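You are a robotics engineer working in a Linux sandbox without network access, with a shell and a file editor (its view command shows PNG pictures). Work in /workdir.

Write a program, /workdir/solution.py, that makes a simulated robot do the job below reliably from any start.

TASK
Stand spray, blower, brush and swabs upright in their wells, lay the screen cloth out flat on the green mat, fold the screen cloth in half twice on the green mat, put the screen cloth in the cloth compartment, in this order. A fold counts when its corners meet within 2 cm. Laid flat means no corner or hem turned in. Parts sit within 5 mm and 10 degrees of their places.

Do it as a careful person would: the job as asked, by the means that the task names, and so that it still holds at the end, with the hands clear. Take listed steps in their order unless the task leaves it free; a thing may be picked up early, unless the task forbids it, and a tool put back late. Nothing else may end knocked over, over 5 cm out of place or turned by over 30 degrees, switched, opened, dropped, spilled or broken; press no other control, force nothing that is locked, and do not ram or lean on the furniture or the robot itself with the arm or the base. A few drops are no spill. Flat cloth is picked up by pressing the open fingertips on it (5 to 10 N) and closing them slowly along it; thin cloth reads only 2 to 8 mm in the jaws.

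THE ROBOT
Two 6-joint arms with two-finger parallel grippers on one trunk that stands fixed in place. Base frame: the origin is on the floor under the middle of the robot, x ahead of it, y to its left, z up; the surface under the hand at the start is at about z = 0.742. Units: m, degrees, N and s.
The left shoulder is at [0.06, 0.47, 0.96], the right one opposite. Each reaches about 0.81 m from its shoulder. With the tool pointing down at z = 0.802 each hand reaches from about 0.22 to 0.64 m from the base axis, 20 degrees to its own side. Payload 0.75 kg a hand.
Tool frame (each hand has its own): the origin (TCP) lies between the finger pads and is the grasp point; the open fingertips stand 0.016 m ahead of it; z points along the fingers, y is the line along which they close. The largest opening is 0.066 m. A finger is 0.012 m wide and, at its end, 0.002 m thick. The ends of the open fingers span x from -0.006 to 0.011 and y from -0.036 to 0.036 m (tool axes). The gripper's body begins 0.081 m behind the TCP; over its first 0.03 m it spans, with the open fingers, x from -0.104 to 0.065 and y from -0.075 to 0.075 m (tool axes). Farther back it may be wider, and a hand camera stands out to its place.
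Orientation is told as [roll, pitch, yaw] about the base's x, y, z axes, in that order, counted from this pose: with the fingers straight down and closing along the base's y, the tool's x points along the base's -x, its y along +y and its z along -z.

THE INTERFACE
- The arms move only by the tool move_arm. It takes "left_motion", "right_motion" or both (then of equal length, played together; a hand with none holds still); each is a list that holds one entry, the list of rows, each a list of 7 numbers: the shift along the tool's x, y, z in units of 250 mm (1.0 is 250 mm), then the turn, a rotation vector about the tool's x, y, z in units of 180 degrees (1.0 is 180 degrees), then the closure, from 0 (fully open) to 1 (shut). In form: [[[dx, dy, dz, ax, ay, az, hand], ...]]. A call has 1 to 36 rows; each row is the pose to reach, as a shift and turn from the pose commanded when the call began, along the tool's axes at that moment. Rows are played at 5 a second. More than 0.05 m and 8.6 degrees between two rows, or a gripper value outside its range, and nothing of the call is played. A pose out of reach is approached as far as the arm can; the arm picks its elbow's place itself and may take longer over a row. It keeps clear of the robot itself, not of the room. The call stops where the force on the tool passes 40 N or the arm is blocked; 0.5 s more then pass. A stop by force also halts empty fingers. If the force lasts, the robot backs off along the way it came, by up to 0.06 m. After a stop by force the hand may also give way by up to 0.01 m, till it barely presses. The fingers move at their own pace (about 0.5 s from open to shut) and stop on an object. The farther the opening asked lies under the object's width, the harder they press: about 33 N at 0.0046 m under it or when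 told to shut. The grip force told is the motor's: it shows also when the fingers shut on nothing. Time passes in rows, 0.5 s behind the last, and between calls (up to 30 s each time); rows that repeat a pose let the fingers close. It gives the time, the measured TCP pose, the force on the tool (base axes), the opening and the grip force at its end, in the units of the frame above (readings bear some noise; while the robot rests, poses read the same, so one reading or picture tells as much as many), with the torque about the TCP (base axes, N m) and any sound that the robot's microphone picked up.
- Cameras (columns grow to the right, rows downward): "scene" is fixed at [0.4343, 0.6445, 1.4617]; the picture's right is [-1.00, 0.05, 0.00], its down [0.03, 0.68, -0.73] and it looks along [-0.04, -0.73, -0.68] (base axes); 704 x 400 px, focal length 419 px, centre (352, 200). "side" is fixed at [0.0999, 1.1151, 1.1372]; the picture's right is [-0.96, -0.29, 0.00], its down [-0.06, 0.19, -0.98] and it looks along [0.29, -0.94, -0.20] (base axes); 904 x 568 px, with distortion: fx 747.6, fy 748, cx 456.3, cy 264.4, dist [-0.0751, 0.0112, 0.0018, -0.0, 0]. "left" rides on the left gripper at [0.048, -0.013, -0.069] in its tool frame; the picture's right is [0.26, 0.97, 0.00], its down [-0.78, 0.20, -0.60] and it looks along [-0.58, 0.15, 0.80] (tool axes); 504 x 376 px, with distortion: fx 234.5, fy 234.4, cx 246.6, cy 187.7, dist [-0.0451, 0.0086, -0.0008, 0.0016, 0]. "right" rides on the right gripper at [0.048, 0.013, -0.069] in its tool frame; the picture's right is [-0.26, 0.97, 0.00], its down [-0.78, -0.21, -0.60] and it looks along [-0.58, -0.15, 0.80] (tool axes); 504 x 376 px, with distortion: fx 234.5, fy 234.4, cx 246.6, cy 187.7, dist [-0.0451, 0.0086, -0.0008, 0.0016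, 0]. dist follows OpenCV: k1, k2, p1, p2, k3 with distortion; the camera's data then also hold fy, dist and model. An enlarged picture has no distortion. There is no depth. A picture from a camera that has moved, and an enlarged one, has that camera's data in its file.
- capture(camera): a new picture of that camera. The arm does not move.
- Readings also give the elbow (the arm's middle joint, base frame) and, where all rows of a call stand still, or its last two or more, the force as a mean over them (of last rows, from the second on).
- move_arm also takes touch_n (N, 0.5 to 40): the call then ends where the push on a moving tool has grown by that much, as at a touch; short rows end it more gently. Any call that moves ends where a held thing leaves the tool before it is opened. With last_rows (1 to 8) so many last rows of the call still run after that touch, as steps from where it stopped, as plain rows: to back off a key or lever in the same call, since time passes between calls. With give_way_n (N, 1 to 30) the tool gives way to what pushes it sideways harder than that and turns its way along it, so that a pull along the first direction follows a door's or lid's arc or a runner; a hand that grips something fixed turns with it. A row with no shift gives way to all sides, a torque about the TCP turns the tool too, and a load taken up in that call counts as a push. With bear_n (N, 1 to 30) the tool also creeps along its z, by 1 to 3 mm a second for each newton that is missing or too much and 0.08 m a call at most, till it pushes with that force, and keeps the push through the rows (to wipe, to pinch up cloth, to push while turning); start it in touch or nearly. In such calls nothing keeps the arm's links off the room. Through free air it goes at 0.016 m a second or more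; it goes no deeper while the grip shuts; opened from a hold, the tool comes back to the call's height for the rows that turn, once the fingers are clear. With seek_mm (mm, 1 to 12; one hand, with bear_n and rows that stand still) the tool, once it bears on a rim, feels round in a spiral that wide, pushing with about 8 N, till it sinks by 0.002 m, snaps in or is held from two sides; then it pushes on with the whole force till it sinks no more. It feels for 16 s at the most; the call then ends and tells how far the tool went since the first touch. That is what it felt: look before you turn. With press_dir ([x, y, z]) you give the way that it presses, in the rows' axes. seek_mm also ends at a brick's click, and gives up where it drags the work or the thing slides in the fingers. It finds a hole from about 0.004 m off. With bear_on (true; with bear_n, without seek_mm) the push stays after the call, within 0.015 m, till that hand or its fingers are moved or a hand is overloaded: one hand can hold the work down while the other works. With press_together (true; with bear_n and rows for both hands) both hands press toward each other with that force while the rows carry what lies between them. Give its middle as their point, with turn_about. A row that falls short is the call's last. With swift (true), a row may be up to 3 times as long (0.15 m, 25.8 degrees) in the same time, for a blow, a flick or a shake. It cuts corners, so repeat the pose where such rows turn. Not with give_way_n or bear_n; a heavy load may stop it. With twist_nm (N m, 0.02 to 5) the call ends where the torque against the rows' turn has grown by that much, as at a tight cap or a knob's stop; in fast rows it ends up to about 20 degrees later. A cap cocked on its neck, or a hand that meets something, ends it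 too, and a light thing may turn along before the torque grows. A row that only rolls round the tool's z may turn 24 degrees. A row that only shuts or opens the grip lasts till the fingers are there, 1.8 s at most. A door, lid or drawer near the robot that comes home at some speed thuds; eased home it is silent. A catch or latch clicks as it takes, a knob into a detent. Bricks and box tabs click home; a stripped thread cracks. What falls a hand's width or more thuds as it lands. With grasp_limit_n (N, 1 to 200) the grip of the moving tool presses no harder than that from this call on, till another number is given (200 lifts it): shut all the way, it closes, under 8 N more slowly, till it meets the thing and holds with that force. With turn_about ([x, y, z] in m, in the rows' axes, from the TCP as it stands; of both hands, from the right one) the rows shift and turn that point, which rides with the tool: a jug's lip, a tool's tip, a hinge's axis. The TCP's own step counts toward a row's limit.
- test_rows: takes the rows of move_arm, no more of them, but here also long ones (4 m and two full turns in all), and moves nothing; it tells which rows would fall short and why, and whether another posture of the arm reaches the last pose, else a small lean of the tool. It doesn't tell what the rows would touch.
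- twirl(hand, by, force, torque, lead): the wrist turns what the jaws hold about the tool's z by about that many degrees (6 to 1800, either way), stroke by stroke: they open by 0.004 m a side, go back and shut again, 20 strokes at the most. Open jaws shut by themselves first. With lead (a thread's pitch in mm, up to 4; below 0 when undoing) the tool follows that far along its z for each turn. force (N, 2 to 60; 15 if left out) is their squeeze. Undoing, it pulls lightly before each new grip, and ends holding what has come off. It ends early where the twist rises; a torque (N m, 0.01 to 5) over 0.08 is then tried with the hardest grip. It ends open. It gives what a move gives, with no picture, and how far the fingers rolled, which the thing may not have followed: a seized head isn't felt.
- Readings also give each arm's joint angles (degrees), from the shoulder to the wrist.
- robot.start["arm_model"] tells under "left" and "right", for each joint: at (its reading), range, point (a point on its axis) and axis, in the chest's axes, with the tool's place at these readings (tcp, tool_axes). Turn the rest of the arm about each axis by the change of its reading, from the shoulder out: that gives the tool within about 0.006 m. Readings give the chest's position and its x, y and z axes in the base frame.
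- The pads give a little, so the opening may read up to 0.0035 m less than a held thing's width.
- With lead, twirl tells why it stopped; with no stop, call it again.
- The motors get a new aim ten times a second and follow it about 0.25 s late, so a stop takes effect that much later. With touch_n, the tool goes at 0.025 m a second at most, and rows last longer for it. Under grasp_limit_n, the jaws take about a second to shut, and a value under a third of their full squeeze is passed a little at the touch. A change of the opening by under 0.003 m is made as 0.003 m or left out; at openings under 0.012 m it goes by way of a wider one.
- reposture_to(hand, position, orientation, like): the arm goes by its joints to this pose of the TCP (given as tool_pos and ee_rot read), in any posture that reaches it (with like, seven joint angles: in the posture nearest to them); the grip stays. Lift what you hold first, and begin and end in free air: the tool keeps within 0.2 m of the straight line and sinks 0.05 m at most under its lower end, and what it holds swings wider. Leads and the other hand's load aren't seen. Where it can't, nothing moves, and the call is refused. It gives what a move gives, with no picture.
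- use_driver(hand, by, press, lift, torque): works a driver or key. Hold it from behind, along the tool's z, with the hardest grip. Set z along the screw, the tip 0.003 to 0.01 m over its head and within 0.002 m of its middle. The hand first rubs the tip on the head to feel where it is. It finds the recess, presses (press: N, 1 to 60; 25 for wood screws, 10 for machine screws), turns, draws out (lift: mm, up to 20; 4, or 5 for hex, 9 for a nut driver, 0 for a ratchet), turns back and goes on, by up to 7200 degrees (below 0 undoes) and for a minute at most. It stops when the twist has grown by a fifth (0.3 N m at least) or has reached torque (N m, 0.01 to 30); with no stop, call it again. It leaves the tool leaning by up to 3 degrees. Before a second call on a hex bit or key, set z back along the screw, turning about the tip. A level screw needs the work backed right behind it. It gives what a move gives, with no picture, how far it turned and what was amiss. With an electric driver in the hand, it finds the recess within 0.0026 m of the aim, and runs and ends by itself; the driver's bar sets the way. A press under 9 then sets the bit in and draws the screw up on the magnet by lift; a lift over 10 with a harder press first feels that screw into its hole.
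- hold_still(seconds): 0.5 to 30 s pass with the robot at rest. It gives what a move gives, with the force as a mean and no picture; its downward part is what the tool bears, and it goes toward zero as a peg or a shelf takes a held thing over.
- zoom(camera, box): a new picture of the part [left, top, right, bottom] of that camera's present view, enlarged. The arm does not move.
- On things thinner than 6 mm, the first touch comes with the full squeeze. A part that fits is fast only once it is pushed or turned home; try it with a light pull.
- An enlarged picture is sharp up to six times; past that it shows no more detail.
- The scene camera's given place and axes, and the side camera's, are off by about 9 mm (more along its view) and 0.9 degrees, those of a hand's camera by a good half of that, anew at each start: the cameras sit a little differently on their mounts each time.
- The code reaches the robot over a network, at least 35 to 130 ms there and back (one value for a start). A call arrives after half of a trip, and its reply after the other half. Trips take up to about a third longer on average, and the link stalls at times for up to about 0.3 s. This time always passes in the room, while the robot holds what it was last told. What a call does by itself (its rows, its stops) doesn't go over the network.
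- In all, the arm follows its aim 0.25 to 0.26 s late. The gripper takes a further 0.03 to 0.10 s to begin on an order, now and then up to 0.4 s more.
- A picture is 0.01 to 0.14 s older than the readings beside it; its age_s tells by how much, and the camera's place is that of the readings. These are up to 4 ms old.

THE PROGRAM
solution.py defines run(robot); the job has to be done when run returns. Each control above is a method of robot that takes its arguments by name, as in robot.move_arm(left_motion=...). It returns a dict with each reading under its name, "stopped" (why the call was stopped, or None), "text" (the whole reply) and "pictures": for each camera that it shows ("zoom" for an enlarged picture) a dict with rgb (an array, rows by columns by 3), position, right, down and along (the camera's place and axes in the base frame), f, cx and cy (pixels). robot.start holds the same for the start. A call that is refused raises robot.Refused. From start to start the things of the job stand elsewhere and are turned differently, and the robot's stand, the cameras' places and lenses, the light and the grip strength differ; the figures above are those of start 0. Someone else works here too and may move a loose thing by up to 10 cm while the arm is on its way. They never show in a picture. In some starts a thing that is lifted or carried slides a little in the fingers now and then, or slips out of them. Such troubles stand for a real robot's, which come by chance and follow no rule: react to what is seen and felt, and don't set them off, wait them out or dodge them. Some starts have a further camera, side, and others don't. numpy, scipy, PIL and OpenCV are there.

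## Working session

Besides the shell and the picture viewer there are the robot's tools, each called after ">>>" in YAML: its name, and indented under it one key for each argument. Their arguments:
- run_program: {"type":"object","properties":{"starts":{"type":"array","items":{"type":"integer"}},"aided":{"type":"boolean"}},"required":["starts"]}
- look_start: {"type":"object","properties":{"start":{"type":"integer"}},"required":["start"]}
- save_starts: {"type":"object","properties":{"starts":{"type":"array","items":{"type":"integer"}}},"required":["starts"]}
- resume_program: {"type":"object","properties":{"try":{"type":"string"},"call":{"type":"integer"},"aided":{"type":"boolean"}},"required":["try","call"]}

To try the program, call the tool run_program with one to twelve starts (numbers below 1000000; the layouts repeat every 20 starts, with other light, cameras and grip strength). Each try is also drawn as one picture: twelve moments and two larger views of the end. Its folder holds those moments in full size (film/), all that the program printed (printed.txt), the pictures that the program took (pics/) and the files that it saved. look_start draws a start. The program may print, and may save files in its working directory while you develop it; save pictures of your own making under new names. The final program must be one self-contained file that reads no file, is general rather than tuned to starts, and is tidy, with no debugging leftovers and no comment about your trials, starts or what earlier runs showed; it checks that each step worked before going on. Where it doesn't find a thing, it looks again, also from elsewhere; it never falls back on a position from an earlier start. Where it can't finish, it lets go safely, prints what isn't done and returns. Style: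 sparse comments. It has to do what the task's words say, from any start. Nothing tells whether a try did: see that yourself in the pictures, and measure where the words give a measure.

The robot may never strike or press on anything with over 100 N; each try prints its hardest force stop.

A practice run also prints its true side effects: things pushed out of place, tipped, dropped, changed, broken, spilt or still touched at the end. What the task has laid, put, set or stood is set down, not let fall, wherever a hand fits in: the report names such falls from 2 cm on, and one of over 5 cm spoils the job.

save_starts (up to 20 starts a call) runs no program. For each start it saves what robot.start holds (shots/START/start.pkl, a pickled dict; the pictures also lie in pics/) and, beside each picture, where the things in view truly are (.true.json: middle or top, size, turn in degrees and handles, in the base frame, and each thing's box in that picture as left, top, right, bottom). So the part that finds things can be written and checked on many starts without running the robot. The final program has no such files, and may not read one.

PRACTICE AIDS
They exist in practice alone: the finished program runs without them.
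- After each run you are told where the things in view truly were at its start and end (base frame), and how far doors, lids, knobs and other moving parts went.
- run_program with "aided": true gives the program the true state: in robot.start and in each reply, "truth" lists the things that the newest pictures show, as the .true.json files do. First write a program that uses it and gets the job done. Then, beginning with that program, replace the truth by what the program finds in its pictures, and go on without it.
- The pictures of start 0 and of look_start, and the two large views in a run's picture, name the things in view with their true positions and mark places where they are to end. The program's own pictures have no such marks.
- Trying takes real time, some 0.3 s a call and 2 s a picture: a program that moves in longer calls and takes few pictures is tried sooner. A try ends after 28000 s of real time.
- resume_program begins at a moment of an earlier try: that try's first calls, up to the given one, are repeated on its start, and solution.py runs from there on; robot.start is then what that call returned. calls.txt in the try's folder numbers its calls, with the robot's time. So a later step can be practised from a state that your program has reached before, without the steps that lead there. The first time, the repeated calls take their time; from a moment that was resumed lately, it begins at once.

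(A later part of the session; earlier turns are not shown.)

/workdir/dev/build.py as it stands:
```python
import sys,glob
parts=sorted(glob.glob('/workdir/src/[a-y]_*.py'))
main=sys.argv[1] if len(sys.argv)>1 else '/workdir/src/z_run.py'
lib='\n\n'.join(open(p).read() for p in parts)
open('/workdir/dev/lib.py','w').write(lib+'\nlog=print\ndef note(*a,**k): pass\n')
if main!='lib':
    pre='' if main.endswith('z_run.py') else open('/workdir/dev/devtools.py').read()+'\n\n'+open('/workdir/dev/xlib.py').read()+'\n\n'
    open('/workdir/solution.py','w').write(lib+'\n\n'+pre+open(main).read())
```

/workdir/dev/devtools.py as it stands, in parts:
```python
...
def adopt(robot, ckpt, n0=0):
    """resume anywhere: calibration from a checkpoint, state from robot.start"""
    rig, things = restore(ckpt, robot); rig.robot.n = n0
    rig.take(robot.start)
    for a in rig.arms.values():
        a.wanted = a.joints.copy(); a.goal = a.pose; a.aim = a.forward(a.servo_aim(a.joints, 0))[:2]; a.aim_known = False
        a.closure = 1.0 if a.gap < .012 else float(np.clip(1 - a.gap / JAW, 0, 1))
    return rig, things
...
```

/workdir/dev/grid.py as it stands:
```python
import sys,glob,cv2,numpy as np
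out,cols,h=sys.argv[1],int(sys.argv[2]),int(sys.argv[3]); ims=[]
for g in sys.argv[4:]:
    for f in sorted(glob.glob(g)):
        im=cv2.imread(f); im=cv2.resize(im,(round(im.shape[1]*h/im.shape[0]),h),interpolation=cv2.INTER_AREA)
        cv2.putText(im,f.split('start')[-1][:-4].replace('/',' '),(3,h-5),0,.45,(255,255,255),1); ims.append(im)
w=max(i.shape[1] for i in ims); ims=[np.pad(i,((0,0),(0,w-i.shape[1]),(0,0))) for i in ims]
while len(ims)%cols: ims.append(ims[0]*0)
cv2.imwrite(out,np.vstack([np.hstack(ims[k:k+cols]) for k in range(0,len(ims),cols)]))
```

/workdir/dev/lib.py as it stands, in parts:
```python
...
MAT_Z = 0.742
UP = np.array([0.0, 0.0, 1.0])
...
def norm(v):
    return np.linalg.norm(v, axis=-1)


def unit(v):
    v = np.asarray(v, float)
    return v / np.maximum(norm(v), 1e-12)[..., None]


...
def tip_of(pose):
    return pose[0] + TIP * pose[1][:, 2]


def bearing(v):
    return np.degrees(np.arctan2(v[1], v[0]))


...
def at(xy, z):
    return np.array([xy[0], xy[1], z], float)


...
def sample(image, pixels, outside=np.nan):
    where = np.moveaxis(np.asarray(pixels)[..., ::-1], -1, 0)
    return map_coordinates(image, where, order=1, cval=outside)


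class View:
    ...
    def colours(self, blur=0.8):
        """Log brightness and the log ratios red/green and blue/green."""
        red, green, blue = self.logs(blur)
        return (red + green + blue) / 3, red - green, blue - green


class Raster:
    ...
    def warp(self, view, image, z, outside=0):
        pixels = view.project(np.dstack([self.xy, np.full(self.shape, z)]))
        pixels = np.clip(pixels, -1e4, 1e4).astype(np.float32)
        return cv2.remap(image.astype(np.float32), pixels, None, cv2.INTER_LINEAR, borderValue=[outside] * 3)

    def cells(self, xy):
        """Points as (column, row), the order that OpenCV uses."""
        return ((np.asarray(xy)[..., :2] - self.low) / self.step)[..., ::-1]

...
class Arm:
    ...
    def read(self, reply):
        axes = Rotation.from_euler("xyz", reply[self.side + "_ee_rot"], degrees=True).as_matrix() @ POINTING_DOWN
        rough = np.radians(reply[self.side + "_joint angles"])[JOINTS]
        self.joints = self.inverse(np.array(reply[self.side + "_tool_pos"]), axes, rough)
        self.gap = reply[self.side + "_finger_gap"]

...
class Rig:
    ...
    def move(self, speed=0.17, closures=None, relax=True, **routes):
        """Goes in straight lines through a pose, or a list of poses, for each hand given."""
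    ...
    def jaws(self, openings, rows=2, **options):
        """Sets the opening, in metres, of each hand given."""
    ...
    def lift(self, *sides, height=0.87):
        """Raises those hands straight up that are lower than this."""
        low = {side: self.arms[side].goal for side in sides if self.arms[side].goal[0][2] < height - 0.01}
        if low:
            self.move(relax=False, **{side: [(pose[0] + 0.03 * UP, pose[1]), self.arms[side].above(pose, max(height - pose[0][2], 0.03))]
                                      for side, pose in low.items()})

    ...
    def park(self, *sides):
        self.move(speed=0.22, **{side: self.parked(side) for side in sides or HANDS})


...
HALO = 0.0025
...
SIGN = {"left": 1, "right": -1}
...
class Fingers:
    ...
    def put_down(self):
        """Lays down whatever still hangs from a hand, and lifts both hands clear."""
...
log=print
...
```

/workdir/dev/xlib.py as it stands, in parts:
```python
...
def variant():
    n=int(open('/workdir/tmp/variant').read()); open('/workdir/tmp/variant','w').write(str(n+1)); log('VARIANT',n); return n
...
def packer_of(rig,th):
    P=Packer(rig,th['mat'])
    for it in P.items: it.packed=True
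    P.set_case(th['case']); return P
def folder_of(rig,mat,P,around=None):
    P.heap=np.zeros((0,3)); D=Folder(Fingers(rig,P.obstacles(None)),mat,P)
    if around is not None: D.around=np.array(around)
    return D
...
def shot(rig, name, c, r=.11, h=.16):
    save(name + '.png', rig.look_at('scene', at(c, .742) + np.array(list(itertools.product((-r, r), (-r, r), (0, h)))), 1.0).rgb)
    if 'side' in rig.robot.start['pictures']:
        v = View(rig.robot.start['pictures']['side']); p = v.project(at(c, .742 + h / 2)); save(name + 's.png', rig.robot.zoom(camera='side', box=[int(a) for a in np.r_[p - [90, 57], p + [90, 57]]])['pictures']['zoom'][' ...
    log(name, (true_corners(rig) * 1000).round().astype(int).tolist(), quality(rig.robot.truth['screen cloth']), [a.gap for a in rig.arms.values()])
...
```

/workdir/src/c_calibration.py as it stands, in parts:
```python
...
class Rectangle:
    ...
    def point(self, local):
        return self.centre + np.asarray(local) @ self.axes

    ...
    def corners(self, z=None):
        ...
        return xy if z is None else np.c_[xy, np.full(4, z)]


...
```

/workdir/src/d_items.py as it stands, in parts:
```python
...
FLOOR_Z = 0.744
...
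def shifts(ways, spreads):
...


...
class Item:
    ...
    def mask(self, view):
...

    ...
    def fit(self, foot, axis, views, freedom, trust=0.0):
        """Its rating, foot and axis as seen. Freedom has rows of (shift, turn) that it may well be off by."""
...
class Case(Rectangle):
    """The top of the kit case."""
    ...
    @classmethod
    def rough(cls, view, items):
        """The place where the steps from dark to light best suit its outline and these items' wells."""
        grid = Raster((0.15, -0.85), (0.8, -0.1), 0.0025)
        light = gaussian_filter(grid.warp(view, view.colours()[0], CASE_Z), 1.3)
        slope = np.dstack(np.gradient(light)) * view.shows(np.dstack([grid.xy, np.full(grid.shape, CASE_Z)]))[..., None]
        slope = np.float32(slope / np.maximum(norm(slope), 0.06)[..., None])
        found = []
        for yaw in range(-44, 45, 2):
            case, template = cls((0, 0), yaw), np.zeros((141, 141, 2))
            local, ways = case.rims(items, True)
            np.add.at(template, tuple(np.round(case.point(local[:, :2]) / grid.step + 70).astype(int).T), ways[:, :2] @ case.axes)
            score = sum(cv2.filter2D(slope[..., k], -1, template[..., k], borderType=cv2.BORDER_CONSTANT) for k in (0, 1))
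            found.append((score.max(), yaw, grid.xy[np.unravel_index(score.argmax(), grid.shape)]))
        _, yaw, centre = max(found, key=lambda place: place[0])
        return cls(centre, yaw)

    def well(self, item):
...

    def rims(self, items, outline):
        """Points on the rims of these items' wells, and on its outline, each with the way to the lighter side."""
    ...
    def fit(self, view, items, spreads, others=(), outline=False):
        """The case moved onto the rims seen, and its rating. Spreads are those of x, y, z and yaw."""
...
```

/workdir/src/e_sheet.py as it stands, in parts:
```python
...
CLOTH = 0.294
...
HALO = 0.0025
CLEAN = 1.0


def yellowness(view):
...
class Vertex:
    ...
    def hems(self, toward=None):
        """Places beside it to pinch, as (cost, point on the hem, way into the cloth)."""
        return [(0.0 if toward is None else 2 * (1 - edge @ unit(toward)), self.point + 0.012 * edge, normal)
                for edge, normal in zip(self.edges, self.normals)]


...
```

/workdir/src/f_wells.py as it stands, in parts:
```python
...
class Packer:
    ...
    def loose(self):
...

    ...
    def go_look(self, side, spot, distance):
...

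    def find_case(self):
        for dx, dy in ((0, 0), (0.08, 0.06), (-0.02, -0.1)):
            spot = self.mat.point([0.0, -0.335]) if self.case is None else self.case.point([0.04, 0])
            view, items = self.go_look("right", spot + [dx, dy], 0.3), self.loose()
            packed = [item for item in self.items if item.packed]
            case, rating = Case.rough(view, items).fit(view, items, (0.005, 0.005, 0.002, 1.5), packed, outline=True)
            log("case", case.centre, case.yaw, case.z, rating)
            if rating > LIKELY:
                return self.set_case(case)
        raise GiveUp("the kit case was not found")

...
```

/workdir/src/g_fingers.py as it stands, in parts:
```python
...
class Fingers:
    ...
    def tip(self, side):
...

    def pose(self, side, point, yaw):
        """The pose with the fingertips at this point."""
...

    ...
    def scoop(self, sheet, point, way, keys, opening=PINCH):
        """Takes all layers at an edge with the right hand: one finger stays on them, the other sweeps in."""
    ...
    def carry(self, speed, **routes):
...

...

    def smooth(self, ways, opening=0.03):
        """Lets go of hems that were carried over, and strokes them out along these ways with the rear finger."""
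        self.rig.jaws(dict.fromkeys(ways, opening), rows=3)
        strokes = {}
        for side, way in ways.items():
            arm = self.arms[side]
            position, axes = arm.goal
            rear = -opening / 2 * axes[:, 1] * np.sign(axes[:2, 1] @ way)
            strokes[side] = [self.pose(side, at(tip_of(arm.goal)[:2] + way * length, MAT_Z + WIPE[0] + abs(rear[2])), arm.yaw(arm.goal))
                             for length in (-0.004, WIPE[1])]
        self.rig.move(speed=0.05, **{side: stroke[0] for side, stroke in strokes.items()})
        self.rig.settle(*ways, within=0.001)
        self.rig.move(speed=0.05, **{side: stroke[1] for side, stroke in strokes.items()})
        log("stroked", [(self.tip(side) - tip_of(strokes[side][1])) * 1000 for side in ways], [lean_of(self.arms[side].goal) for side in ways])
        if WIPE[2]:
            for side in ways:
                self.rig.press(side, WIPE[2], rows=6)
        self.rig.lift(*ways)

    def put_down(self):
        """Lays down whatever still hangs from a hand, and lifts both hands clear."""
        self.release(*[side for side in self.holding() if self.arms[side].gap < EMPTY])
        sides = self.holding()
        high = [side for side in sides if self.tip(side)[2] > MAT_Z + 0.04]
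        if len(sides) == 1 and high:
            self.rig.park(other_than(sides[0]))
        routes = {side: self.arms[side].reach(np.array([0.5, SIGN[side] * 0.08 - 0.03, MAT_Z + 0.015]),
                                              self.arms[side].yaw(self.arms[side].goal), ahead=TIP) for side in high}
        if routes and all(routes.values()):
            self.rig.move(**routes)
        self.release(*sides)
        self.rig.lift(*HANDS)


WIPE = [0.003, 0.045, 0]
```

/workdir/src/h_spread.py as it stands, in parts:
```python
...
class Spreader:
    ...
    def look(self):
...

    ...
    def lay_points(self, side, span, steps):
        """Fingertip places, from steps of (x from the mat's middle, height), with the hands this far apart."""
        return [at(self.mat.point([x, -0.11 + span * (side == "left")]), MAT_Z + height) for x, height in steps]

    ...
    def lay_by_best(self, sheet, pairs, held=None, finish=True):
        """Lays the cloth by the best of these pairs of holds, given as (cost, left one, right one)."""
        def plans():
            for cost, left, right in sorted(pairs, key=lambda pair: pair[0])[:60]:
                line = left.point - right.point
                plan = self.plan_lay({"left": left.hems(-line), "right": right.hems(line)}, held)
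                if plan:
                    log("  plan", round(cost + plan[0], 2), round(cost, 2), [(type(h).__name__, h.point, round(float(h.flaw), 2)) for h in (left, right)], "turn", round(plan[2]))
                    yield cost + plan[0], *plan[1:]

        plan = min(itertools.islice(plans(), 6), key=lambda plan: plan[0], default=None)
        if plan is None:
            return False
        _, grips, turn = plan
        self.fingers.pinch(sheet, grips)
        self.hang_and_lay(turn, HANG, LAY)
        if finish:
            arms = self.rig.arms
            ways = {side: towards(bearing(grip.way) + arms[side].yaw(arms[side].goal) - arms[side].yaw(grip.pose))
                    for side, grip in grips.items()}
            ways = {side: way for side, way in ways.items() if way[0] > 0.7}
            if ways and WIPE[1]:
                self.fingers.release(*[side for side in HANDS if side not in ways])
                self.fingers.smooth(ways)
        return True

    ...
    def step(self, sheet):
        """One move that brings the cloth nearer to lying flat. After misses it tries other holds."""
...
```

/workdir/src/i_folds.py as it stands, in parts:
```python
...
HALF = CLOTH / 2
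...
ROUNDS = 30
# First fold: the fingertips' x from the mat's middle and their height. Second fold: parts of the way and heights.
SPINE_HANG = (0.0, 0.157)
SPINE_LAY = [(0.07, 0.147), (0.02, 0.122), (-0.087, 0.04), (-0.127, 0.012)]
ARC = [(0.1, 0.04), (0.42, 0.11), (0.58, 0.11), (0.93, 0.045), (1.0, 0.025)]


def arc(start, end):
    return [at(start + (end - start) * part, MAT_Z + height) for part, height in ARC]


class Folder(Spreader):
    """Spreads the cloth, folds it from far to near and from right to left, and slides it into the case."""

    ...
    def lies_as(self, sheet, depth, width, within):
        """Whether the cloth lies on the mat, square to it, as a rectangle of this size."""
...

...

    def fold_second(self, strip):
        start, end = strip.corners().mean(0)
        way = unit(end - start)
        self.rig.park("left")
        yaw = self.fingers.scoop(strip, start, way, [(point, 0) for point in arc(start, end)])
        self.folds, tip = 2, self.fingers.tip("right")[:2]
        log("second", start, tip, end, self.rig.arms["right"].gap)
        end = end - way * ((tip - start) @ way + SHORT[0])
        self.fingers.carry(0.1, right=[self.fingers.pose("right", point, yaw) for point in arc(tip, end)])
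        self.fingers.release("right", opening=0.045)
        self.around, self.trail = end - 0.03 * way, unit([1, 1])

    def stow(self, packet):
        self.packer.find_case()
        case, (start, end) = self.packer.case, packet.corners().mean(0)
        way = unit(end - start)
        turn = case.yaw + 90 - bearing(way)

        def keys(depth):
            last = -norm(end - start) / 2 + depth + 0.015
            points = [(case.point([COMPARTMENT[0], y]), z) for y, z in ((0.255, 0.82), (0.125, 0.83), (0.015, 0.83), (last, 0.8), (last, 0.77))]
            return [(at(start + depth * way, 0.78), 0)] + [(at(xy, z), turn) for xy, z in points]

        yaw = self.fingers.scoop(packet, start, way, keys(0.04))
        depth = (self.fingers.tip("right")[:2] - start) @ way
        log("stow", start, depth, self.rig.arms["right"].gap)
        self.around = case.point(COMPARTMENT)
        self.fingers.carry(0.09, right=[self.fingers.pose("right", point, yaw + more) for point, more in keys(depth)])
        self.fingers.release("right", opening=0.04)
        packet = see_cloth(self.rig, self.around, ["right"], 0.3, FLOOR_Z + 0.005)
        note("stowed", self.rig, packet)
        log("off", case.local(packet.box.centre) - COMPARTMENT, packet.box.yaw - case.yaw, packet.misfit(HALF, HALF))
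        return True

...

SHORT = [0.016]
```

```bash
cd /workdir; python3 - <<'E'
import re
p='src/d_items.py'; s=open(p).read()
s=s.replace('''    def rough(cls, view, items):
        """The place where the steps from dark to light best suit its outline and these items' wells."""
''','''    def rough(cls, view, loose, packed):
        """The place that best suits its outline, the loose items' wells and the packed items' colours."""
''')
s=s.replace('''        found = []
        for yaw in range(-44, 45, 2):
            case, template = cls((0, 0), yaw), np.zeros((141, 141, 2))
            local, ways = case.rims(items, True)
''','''        spots = [gaussian_filter(grid.warp(view, item.mask(view), FLOOR_Z + 0.04), 2) * grid.warp(view, item.mask(view), FLOOR_Z + 0.06)
                 for item in packed]
        found = []
        for yaw in range(-44, 45, 2):
            case, template = cls((0, 0), yaw), np.zeros((141, 141, 2))
            local, ways = case.rims(loose, True)
''')
s=s.replace('''            found.append((score.max(), yaw''','''            for item, spot in zip(packed, spots):
                score += 40 * sample(spot, grid.cells(grid.xy + case.point(item.well)), 0)
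            found.append((score.max(), yaw''')
s+='''
    def fit_items(self, view, items):
        """The case moved onto these items as they stand in their wells, and its rating."""
        fits = [item.fit(at(self.well(item), FLOOR_Z), UP, [view], shifts(np.eye(3), (0.007, 0.007, 0.0005))) for item in items]
        log("items", [(round(float(f[0]), 2), f[1]) for f in fits])
        found = [(self, 0.0)]
        for group in itertools.combinations(zip(items, fits), len(items) - 1):
            wells, feet = np.array([(item.well, fit[1][:2]) for item, fit in group]).swapaxes(0, 1)
            case = Case((0, 0), bearing(feet[0] - feet[-1]) - bearing(wells[0] - wells[-1]))
            case.centre = (feet - case.point(wells)).mean(0)
            found.append((case, min(fit[0] for _, fit in group) + 0.1 - 30 * norm(feet - case.point(wells)).max()))
        return max(found, key=lambda place: place[1])
'''
open(p,'w').write(s)
p='src/f_wells.py'; s=open(p).read()
s=s.replace('''            view, items = self.go_look("right", spot + [dx, dy], 0.3), self.loose()
            packed = [item for item in self.items if item.packed]
            case, rating = Case.rough(view, items).fit(view, items, (0.005, 0.005, 0.002, 1.5), packed, outline=True)
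''','''            view, loose = self.go_look("right", spot + [dx, dy], 0.3), self.loose()
            packed = [item for item in self.items if item.packed]
            case = Case.rough(view, loose, packed)
            if len(loose) > 1:
                case, rating = case.fit(view, loose, (0.005, 0.005, 0.002, 1.5), packed, outline=True)
            else:
                case, rating = case.fit_items(view, packed)
''')
open(p,'w').write(s)
p='src/i_folds.py'; s=open(p).read()
s=s.replace('''# First fold: the fingertips' x from the mat's middle and their height. Second fold: parts of the way and heights.
''','''SCOOP = 0.036
# The fingertips' x from the mat's middle and their height in the first fold.
''')
s=s.replace('''ARC = [(0.1, 0.04), (0.42, 0.11), (0.58, 0.11), (0.93, 0.045), (1.0, 0.025)]


def arc(start, end):
    return [at(start + (end - start) * part, MAT_Z + height) for part, height in ARC]
''','''

def arc(start, end):
    return [at(start + (end - start) * (1 - np.cos(angle)) / 2, MAT_Z + 0.018 + 0.062 * np.sin(angle))
            for angle in np.radians([25, 50, 75, 100, 125, 150, 180])]
''')
a=s.index('    def fold_second'); b=s.index('    def stow')
s=s[:a]+'''    def fold_second(self, strip):
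        """Scoops up the right end and carries it over onto the left one, where it unrolls ahead of the fingers."""
        fingers, (start, end) = self.fingers, strip.corners().mean(0)
        way = unit(end - start)
        self.rig.park("left")
        yaw = fingers.scoop(strip, start + HALO * way, way, [(point, 0) for point in arc(start, end)], SCOOP)
        self.folds, tip = 2, fingers.tip("right")[:2]
        log("second", start, tip, end, self.rig.arms["right"].gap)
        stop = tip + way * ((start + end - 2 * tip) @ way - 0.012)
        fingers.carry(0.1, right=[fingers.pose("right", point, yaw) for point in arc(tip, stop)])
        self.around, self.trail = end - HALF / 2 * way, unit([1, 1])
        fingers.brush_off({"right": way})

'''+s[b:]
s=s.replace('\n\nSHORT = [0.016]\n','')
open(p,'w').write(s)
p='src/g_fingers.py'; s=open(p).read()
a=s.index('    def smooth'); b=s.index('    def put_down')
s=s[:a]+'''    def brush_off(self, ways, opening=0.03):
        """Lets go of hems that were carried over, and leaves along these ways so that they are pushed open."""
        self.rig.jaws(dict.fromkeys(ways, opening), rows=3)
        self.rig.move(speed=0.07, relax=False, **{
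            side: self.pose(side, tip_of(self.arms[side].goal) + at(way * WIPE[1], WIPE[0]), self.arms[side].yaw(self.arms[side].goal))
            for side, way in ways.items()})
        self.rig.lift(*ways)

'''+s[b:]
s=s.replace('WIPE = [0.003, 0.045, 0]','WIPE = [0.003, 0.042]')
open(p,'w').write(s)
p='src/h_spread.py'; s=open(p).read()
s=s.replace('self.fingers.smooth(ways)','self.fingers.brush_off(ways)')
open(p,'w').write(s)
E
sed -n 1,30p src/c_calibration.py
cat > dev/x29.py <<'E'
def run(robot):
  try:
    rig, th = adopt(robot, '/workdir/runs/039_start32/items.ckpt', 382); mat = th['mat']; P = packer_of(rig, th)
    D = folder_of(rig, mat, P, (.39, -.02)); F = D.fingers
    D.folds = 2; sheet = D.look(); log(D.lies_as(sheet, HALF, HALF, .03))
    rel = F.release
    def release(*a, **k):
        shot(rig, 's1', (.386, -.45), .11, .05); log(F.tip('right')); rel(*a, **k)
    F.release = release
    D.stow(sheet); rig.park(); shot(rig, 's2', (.386, -.45), .11, .03)
  except Exception: log(traceback.format_exc())
E
python3 dev/build.py dev/x29.py
```

```text
# ---------------------------------------------------------------- calibration on the mat

MAT_SIZE = (0.38, 0.40)
# Tool positions from the mat's middle, with lean and spin, from which the hand cameras see the mat.
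SURVEY = {
    "right": [(-0.16, -0.36, 1.02, 0, 50), (-0.02, -0.33, 0.88, 15, 80), (0.08, -0.30, 0.95, -5, 100),
              (0.06, -0.16, 1.04, 0, 70), (-0.08, -0.20, 0.86, 5, 20), (-0.18, -0.14, 0.90, 25, -10),
              (-0.16, -0.02, 1.05, -20, -30), (-0.18, 0.10, 0.93, 5, -85), (-0.04, 0.10, 0.98, 30, -60),
              (-0.12, -0.06, 1.08, -10, 10)],
    "left": [(-0.12, 0.50, 1.00, -10, -65), (0.06, 0.46, 0.96, 10, -75), (0.18, 0.36, 0.97, 40, -95),
             (0.02, 0.30, 1.06, 0, -45), (-0.14, 0.32, 0.95, 5, -5), (-0.20, 0.18, 1.06, -10, 30),
             (-0.18, 0.08, 0.92, 30, 60), (-0.08, 0.08, 0.95, 45, 10), (0.02, 0.16, 0.94, 40, -45),
             (-0.12, 0.24, 1.08, -15, -15)],
}


class Rectangle:
    def __init__(self, centre, yaw, size):
        self.centre, self.yaw, self.size = np.array(centre, float), float(yaw), np.array(size, float)
        self.axes = np.array([towards(yaw), towards(yaw + 90)])

    @classmethod
    def around(cls, points):
        centre, size, yaw = cv2.minAreaRect(np.float32(points) * 1000)
        swap = round((yaw - wrap(yaw, 90)) / 90) % 2
        return cls(np.array(centre) / 1000, wrap(yaw, 90), np.array(size[::-1] if swap else size) / 1000)

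    def point(self, local):
        return self.centre + np.asarray(local) @ self.axes
```

>>> resume_program:
  try: "056_start32"
  call: 382
  aided: true

```text
start 32: the program ran to its end; ended at 698 s after 29 calls; force stops 0; side effects: none; picture: runs/058_start32/film.png
truly, at the start (base frame, m): spray bottle middle [0.671, 0.18, 0.799], turned -5.0 degrees; air blower middle [0.531, 0.235, 0.802], turned -98.0 degrees; dust brush middle [0.54, 0.17, 0.795], turned -102.0 degrees; swab tube middle [0.41, 0.357, 0.784], turned 119.0 degrees; screen cloth middle [0.33, 0.152, 0.759], its own corners [[0.305, 0.256, 0.741], [0.335, 0.163, 0.741], [0.421, 0.034, 0.743], [0.272, 0.184, 0.772]], 20% lying open; green mat top [0.46, -0.12, 0.742], turned 90.0 degrees; cloth compartment top [0.386, -0.455, 0.744], turned -90.0 degrees; kit case middle [0.42, -0.455, 0.754], turned -90.0 degrees; network lead middle [0.376, 0.45, 0.743]
truly, at the end (base frame, m): spray bottle middle [0.522, -0.381, 0.803], turned -52.0 degrees; air blower middle [0.521, -0.436, 0.806], turned -113.0 degrees; dust brush middle [0.522, -0.489, 0.799], turned -126.0 degrees; swab tube middle [0.52, -0.532, 0.788], turned 78.0 degrees; screen cloth middle [0.386, -0.436, 0.748], its own corners [[0.451, -0.362, 0.749], [0.456, -0.364, 0.756], [0.458, -0.375, 0.755], [0.448, -0.365, 0.747]], 27% lying open; green mat top [0.46, -0.12, 0.742], turned 90.0 degrees; cloth compartment top [0.386, -0.455, 0.744], turned -90.0 degrees; network lead middle [0.376, 0.45, 0.743]; kit case middle [0.42, -0.455, 0.754], turned -90.0 degrees; network plug middle [0.512, 0.479, 0.747], turned -90.0 degrees; network plug middle [0.512, 0.421, 0.747], turned -90.0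 degrees
```

```bash
cd /workdir; for d in runs/058*; do cat $d/log.txt | cut -c1-330; done; python3 dev/grid.py tmp/g.png 3 300 runs/058*/s1.png runs/058*/s1s.png runs/058*/n01*.png runs/058*/s2.png runs/058*/s2s.png runs/058*/n02*.png
```

```text
n01_look c 388 t 662.7 w 70 [[0.46, 0.051, 0.747], [0.466, 0.049, 0.754], [0.46, 0.047, 0.754], [0.457, 0.048, 0.744]] 0.26 PACKET max 13 [[-1, 2, 5], [5, 0, 12], [-1, -2, 12], [-4, -1, 2]] top 20 [0.0659, 0.0658] ('area 0.256', [0.153, 0.148])
misfit 0.147 0.147 [0.008 0.005] 0.0
True
items [(0.3, array([ 0.508, -0.381,  0.744])), (0.9, array([ 0.517, -0.432,  0.744])), (0.76, array([ 0.518, -0.484,  0.744])), (0.62, array([ 0.517, -0.529,  0.744]))]
case [ 0.416 -0.45 ] 0.04202390831721914 0.768 0.6817484523456161
shift [ 0.    -0.001] 0.83 67
pinched [('right', 0.0083)]
stow [ 0.385 -0.092] 0.033886278340443284 0.0083
s1 [[451, -362, 749], [456, -363, 756], [458, -374, 755], [448, -365, 747]] PACKET max 15 [[-2, 4, 7], [3, 3, 14], [5, -8, 13], [-5, 1, 5]] top 43 [0.0659, 0.0083]
[ 0.383 -0.476  0.769]
n02_stowed c 408 t 695.4 w 138 [[0.451, -0.362, 0.749], [0.456, -0.364, 0.756], [0.458, -0.375, 0.755], [0.448, -0.365, 0.747]] 0.27 PACKET max 16 [[-2, 5, 7], [3, 3, 14], [5, -9, 13], [-5, 2, 5]] top 24 [0.0659, 0.0659] ('area 0.248', [0.156, 0.152])
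off [-0.002  0.016] 1.8718471415637623 (np.float64(0.03902936792593657), np.float64(0.029447312416764817))
s2 [[451, -362, 749], [456, -364, 756], [458, -375, 755], [448, -365, 747]] PACKET max 16 [[-2, 5, 7], [3, 3, 14], [5, -9, 13], [-5, 2, 5]] top 24 [0.0659, 0.0659]
```

View /workdir/tmp/g.png

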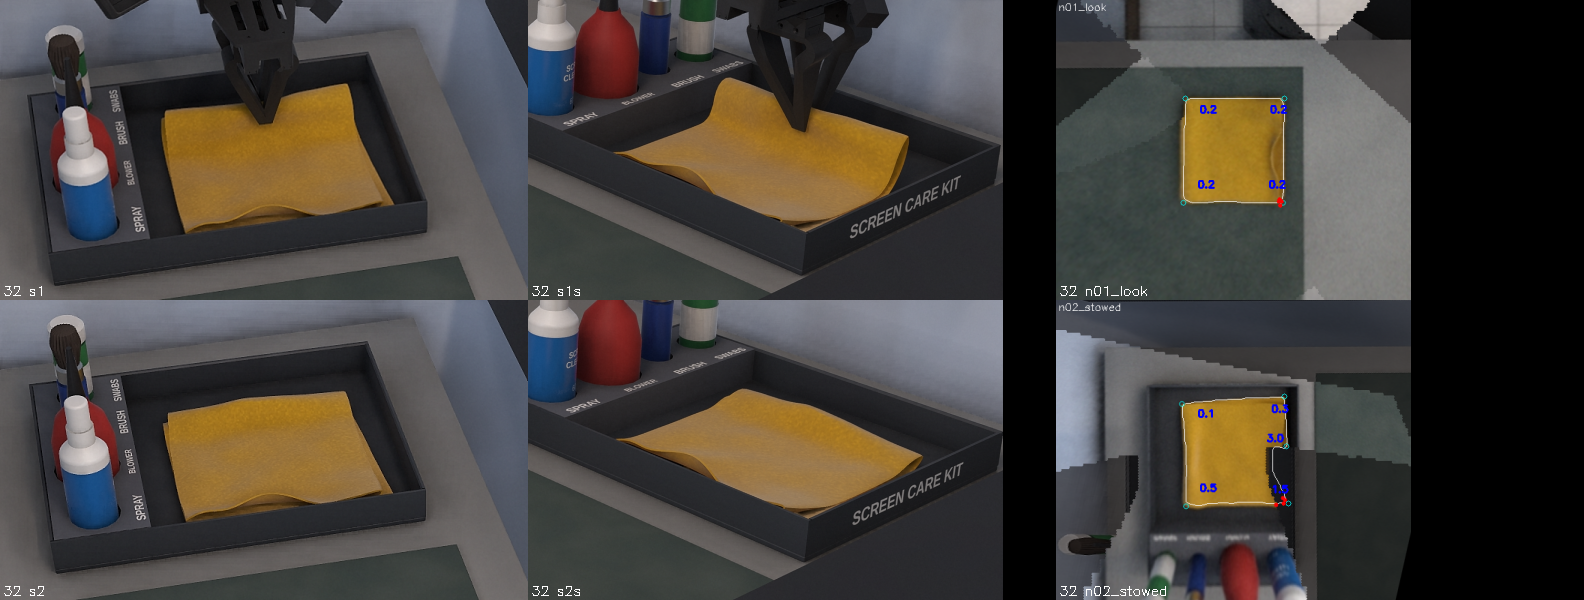

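```bash
cd /workdir
python3 - <<'E'
p='src/e_sheet.py'; s=open(p).read()
s=s.replace('''        return [(0.0 if toward is None else 2 * (1 - edge @ unit(toward)), self.point + 0.012 * edge, normal)
                for edge, normal in zip(self.edges, self.normals)]
''','''        along = [0.0 if toward is None else edge @ unit(toward) for edge in self.edges]
        return [(2 * (max(along) - part), self.point + edge * np.clip(self.run / 3 * part, 0.012, INSET[0]), normal)
                for edge, normal, part in zip(self.edges, self.normals, along)]
''')
s=s.replace('''2 * (max(along) - part)''','''0.0 if toward is None else 2 * (1 - part)''')
s=s.replace('CLEAN = 1.0\n','CLEAN = 1.0\nINSET = [0.033]\n')
open(p,'w').write(s)
p='src/h_spread.py'; s=open(p).read()
s=s.replace('''[x, -0.11 + span * (side == "left")]''','''[x, 0.026 + SIGN[side] * span / 2]''')
open(p,'w').write(s)
p='src/i_folds.py'; s=open(p).read()
s=s.replace(' + depth + 0.015\n',' + depth\n')
open(p,'w').write(s)
E
cat > dev/x30.py <<'E'
def run(robot):
  try:
    rig, th = adopt(robot, '/workdir/runs/039_start32/items.ckpt', 323); mat = th['mat']; P = packer_of(rig, th)
    D = folder_of(rig, mat, P, (.44, -.1)); F = D.fingers
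    INSET[0], WIPE[0], WIPE[1] = [(.033, .003, .042), (.045, .003, .042), (.033, 0, 0)][variant()]
    for k in range(4):
        sheet = D.look(); D.lies_as(sheet, CLOTH, CLOTH, (.009, .0105))
        if k: shot(rig, 's%d' % k, sheet.centre, .16, .02)
        if k == 3: break
        try: D.step(sheet)
        except Lost: log('LOST', traceback.format_exc())
        F.put_down()
  except Exception: log(traceback.format_exc())
E
python3 dev/build.py dev/x30.py; echo 0 > tmp/variant
```

```text
(no output)
```

>>> resume_program:
  try: "039_start32"
  call: 323
  aided: true

```text
start 32: the program ran to its end; ended at 713 s after 96 calls; force stops 0; side effects: none; picture: runs/059_start32/film.png
truly, at the start (base frame, m): spray bottle middle [0.671, 0.18, 0.799], turned -5.0 degrees; air blower middle [0.531, 0.235, 0.802], turned -98.0 degrees; dust brush middle [0.54, 0.17, 0.795], turned -102.0 degrees; swab tube middle [0.41, 0.357, 0.784], turned 119.0 degrees; screen cloth middle [0.33, 0.152, 0.759], its own corners [[0.305, 0.256, 0.741], [0.335, 0.163, 0.741], [0.421, 0.034, 0.743], [0.272, 0.184, 0.772]], 20% lying open; green mat top [0.46, -0.12, 0.742], turned 90.0 degrees; cloth compartment top [0.386, -0.455, 0.744], turned -90.0 degrees; kit case middle [0.42, -0.455, 0.754], turned -90.0 degrees; network lead middle [0.376, 0.45, 0.743]
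truly, at the end (base frame, m): spray bottle middle [0.522, -0.381, 0.803], turned -52.0 degrees; air blower middle [0.521, -0.436, 0.806], turned -113.0 degrees; dust brush middle [0.522, -0.489, 0.799], turned -126.0 degrees; swab tube middle [0.52, -0.532, 0.788], turned 78.0 degrees; screen cloth middle [0.45, -0.093, 0.744], its own corners [[0.3, 0.051, 0.743], [0.307, -0.242, 0.744], [0.597, -0.232, 0.748], [0.583, 0.043, 0.753]], 97% lying open; green mat top [0.46, -0.12, 0.742], turned 90.0 degrees; cloth compartment top [0.386, -0.455, 0.744], turned -90.0 degrees
```

```bash
cd /workdir; python3 dev/cl.py runs/059* | cut -c1-600; python3 dev/grid.py tmp/g.png 3 380 runs/059*/s?.png runs/059*/n0*hung.png
```

```text
== runs/059_start32
VARIANT 0 
n01_look c329 1.0 FLAT sides [-2, -1, -2, 0] z [2, 1, 1, 1] top 8 (a1.009, [0.302, 0.303]) | mis[0.004 0.006] 2.1 |  plan 5.58 1.27 [(V, [0.581, 0.056]), 0.22), (V, [0.288, 0.044]), 0.23)] turn 91 | s0.88 | s0.82 | P0.0022,0.0019 | span 0.226 
n03_look c357 1.0 FLAT sides [1, 0, -5, -5] z [1, 4, 10, 8] top 11 (a1.021, [0.302, 0.299]) | mis[0.004 0.005] -3.5 | s1 [[325, 69, 743], [307, -224, 746], [595, -241, 752], [619, 47, 750]] FLAT sides [1, 0, -5, -5] z [1, 4, 10, 8] top 11 [0.0659, 0.0659] |  plan 6.07 0.53 [(V, [0.616, 0.053]), 0.18), (V, [0.317, 0.073]), 0.28)] turn 97 | s0.89 | s0.89 | P0.0024,0.0102 | span 0.228 
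n05_look c387 0.98 FLAT sides [1, -11, -2, -3] z [5, 7, 1, 1] top 10 (a0.995, [0.302, 0.296]) | mis[0.011 0.007] -3.6 | s2 [[621, 44, 747], [601, -238, 749], [309, -226, 743], [327, 64, 743]] FLAT sides [1, -11, -2, -3] z [5, 7, 1, 1] top 10 [0.0659, 0.0659] |  plan 1.31 0.23 [(V, [0.322, 0.07]), 0.16), (V, [0.304, -0.225]), 0.1)] turn 7 | s0.89 | s0.89 | P0.0019,0.0019 | span 0.228 
n07_look c417 0.97 FLAT sides [-11, -1, -4, -19] z [1, 2, 6, 11] top 13 (a0.998, [0.301, 0.296]) | mis[0.011 0.01] 1.3 | s3 [[300, 51, 743], [307, -242, 744], [597, -232, 748], [583, 43, 753]] FLAT sides [-11, -1, -4, -19] z [1, 2, 6, 11] top 13 [0.0658, 0.0659]
```

View /workdir/tmp/g.png

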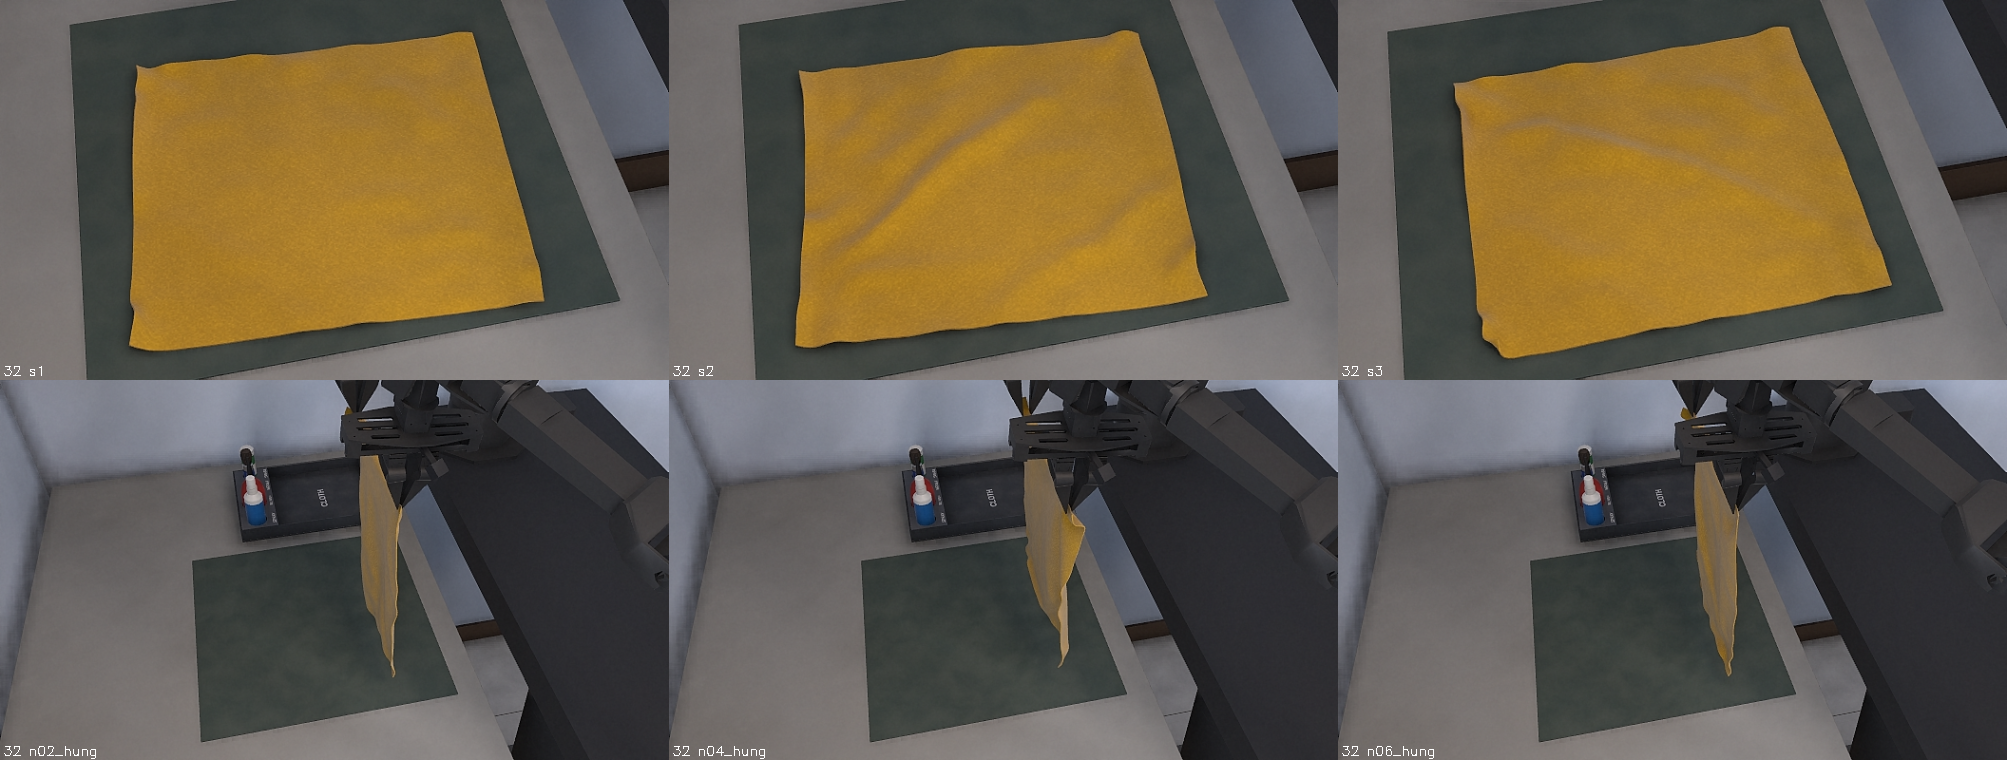

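```bash
cd /workdir; sed -n 30,189p src/c_calibration.py; cat dev/build.py; ls runs/058*/pics | head -20
```

```text
    def local(self, xy):
        return (np.asarray(xy)[..., :2] - self.centre) @ self.axes.T

    def corners(self, z=None):
        xy = self.point(np.array([[-1, -1], [1, -1], [1, 1], [-1, 1]]) * self.size / 2)
        return xy if z is None else np.c_[xy, np.full(4, z)]


def greenness(view):
    _, red, blue = view.colours(1.0)
    return np.where(abs(red - blue) < 0.5, -(red + blue) / 2, 0.0)


def rough_mat(view):
    grid = Raster((0.15, -0.7), (0.9, 0.5), 0.004)
    green = gaussian_filter(grid.warp(view, greenness(view).clip(-0.05, 0.3), MAT_Z), 1.0)
    wide = cv2.blur(green, (55, 55))
    middle = grid.xy[np.unravel_index(wide.argmax(), grid.shape)]
    distance = abs(grid.xy - middle).max(2)
    inside, outside = np.median(green[distance < 0.12]), np.percentile(green[(distance > 0.24) & (distance < 0.32)], 60)
    parts = blobs(morph(green > (inside + outside) / 2, cv2.MORPH_OPEN, 13), 0.05 / grid.step ** 2)
    if not parts or inside < outside + 0.06:
        return None
    mat = Rectangle.around(grid.xy[parts[0]])
    return mat if mat.size.min() > 0.3 and mat.size.max() < 0.5 else None


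def mat_outline(mat, spots, position):
    """Points on the mat's outline, given as (side, part); near sides show their lower edge."""
    corners = mat.corners()
    side = spots[:, 0].astype(int)
    start, end = corners[side], corners[(side + 1) % 4]
    near = (left_of(end - start) * (position[:2] - start)).sum(1) < 0
    return np.c_[start + (end - start) * spots[:, 1:2], np.where(near, TABLE_Z, MAT_Z)]


def mat_edges(view, mat, reach):
    """Steps from mat to table near the expected outline: rows of (side, part, pixel, normal)."""
    spots = np.array(list(itertools.product(range(4), np.linspace(0.03, 0.97, 40))))
    points = mat_outline(mat, spots, view.position)
    pixels = view.project(points)
    normals = left_of(unit(view.project(mat_outline(mat, spots + [0, 0.002], view.position)) - pixels))
    offsets = np.arange(-reach - 6, reach + 6.1, 0.5)
    lines = pixels[:, None] + offsets[:, None] * normals[:, None]
    light, green = sample(view.rgb.mean(2), lines), sample(greenness(view), lines)
    k = np.arange(12, len(offsets) - 12)
    inner, outer = k[:, None] - np.arange(6, 13), k[:, None] + np.arange(6, 13)
    dark, bright = light[:, inner].mean(2), light[:, outer].mean(2)
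    fits = ((bright > 1.35 * dark) & (green[:, inner].mean(2) > green[:, outer].mean(2) + 0.06)
            & (green[:, outer].mean(2) < 0.07) & (abs(light[:, k + 6] - light[:, k + 12]) < 0.25 * (bright - dark)))
    step = np.where(fits, light[:, k + 2] - light[:, k - 2], 0)
    found = []
    for i in np.flatnonzero(step.max(1) > 6):
        best = k[step[i].argmax()]
        weight = np.diff(light[i, best - 5:best + 6]).clip(0) ** 2
        offset = weight @ (offsets[best - 5:best + 5] + 0.25) / weight.sum()
        found.append(np.r_[spots[i], pixels[i] + offset * normals[i], normals[i]])
    return np.array(found).reshape(-1, 6)


def edge_misses(view, mat, edges, pose):
    pixels = view.project(mat_outline(mat, edges, pose[0]), pose)
    return ((pixels - edges[:, 2:4]) * edges[:, 4:6]).sum(1)


def align_to_mat(view, mat, reaches, spread=(0.03, 0.1)):
    """Fits the view's pose to the mat and gives the edge points that agree with it."""
    position, axes = view.position, view.axes
    change, edges = np.zeros(6), np.zeros((0, 6))
    for reach in reaches:
        edges = mat_edges(view, mat, reach)
        if len(edges) < 12:
            return edges[:0]

        def misses(x):
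            return np.r_[edge_misses(view, mat, edges, (position + x[:3], rotation(x[3:]) @ axes)),
                         x / np.repeat(spread, 3)]
        change = least_squares(misses, change, loss="soft_l1", f_scale=0.5).x
        view.position, view.axes = position + change[:3], rotation(change[3:]) @ axes
    return edges[abs(edge_misses(view, mat, edges, (view.position, view.axes))) < 1.0]


def adjust(rig, mat, views):
    """Fits both arms' error terms and the mat to all edge points at once."""
    count = len(ERROR_MEAN)
    first = np.r_[mat.centre, mat.yaw, mat.size]
    spread = np.r_[ERROR_SPREAD, ERROR_SPREAD, 0.03, 0.03, 3.0, 0.0001, 0.0001]
    mean = np.r_[ERROR_MEAN, ERROR_MEAN, first[:3], MAT_SIZE]
    torques = [rig.arms[view.camera].torques(view.joints) for view in views]

    def unpack(x):
        x = mean + x * spread
        return {"left": x[:count], "right": x[count:2 * count]}, Rectangle(x[-5:-3], x[-3], x[-2:])

    def pose_of(view, load, errors):
        arm = rig.arms[view.camera]
        return arm.camera(arm.true_pose(view.joints, errors[view.camera], load), errors[view.camera])

    def misses(x):
        errors, guess = unpack(x)
        edge = np.concatenate([edge_misses(view, guess, view.edges, pose_of(view, load, errors))
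                               for view, load in zip(views, torques)])
        return np.r_[0.8 * edge / (1 + (edge / 0.7) ** 2) ** 0.25, x]

    now = np.r_[rig.arms["left"].errors, rig.arms["right"].errors, first]
    fit = least_squares(misses, (now - mean) / spread, max_nfev=25)
    errors, mat = unpack(fit.x)
    for side in HANDS:
        rig.arms[side].errors = errors[side]
    for view, load in zip(views, torques):
        view.position, view.axes = pose_of(view, load, errors)
    return mat, float(np.median(abs(fit.fun[:-len(mean)])))


def find_mat(rig):
    mat = rough_mat(rig.look("scene"))
    for y in (-0.35, -0.1):
        if mat is None:
            rig.move(right=rig.vantage("right", np.array([0.46, y, MAT_Z]), 0.55))
            mat = rough_mat(rig.look("right"))
    if mat is None:
        raise GiveUp("the green mat was not found")
    return mat


def calibrate(rig):
    """Finds the mat, and on it the errors of both arms and of the scene camera."""
    rig.move(**{side: (at(arm.goal[0], max(arm.goal[0][2], 1.02)), arm.goal[1]) for side, arm in rig.arms.items()},
             closures={side: 0.0 for side in HANDS})
    rig.park()
    mat, views = find_mat(rig), []
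    for side, spots in SURVEY.items():
        arm = rig.arms[side]
        for dx, dy, z, lean, spin in spots:
            point = at(mat.centre + [dx, dy], z)
            pose = arm.reach(point, arm.outward(point) + spin, least=lean, most=55)
            if pose:
                rig.move(speed=0.22, **{side: pose})
                views.append(rig.look(side))
                views[-1].edges = align_to_mat(views[-1], mat, (50, 12, 3))
        rig.park(side)
    mat, _ = adjust(rig, mat, [view for view in views if len(view.edges)])
    for reach in (5, 2):
        for view in views:
            arm = rig.arms[view.camera]
            view.position, view.axes = arm.camera(arm.true_pose(view.joints))
            view.edges = mat_edges(view, mat, reach)
        mat, miss = adjust(rig, mat, [view for view in views if len(view.edges)])
    if miss > 0.8 or any(sum(len(v.edges) for v in views if v.camera == side) < 200 for side in HANDS):
        raise GiveUp("the arms could not be calibrated on the mat")
    for arm in rig.arms.values():
        arm.goal = arm.true_pose(arm.wanted)
    scene = rig.look("scene")
    align_to_mat(scene, mat, (28, 8, 3))
    rig.scene = (scene.position, scene.axes)
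    scene = rig.look_at("scene", mat.corners(MAT_Z))
    align_to_mat(scene, mat, (8, 3), spread=(0.01, 0.02))
    rig.scene = (scene.position, scene.axes)
    return mat, views
import sys,glob
parts=sorted(glob.glob('/workdir/src/[a-y]_*.py'))
main=sys.argv[1] if len(sys.argv)>1 else '/workdir/src/z_run.py'
lib='\n\n'.join(open(p).read() for p in parts)
open('/workdir/dev/lib.py','w').write(lib+'\nlog=print\ndef note(*a,**k): pass\n')
if main!='lib':
    pre='' if main.endswith('z_run.py') else open('/workdir/dev/devtools.py').read()+'\n\n'+open('/workdir/dev/xlib.py').read()+'\n\n'
    open('/workdir/solution.py','w').write(lib+'\n\n'+pre+open(main).read())
434_zoom.json
434_zoom.png
438_left.json
438_left.png
439_right.json
439_right.png
440_zoom.json
440_zoom.png
442_right.json
442_right.png
444_right.json
444_right.png
453_zoom.json
453_zoom.png
454_zoom.json
454_zoom.png
460_right.json
460_right.png
461_zoom.json
461_zoom.png
```

```bash
cd /workdir; python3 dev/grid.py tmp/g.png 2 376 runs/058*/pics/442_right.png runs/058*/pics/460_right.png
```

```text
(no output)
```

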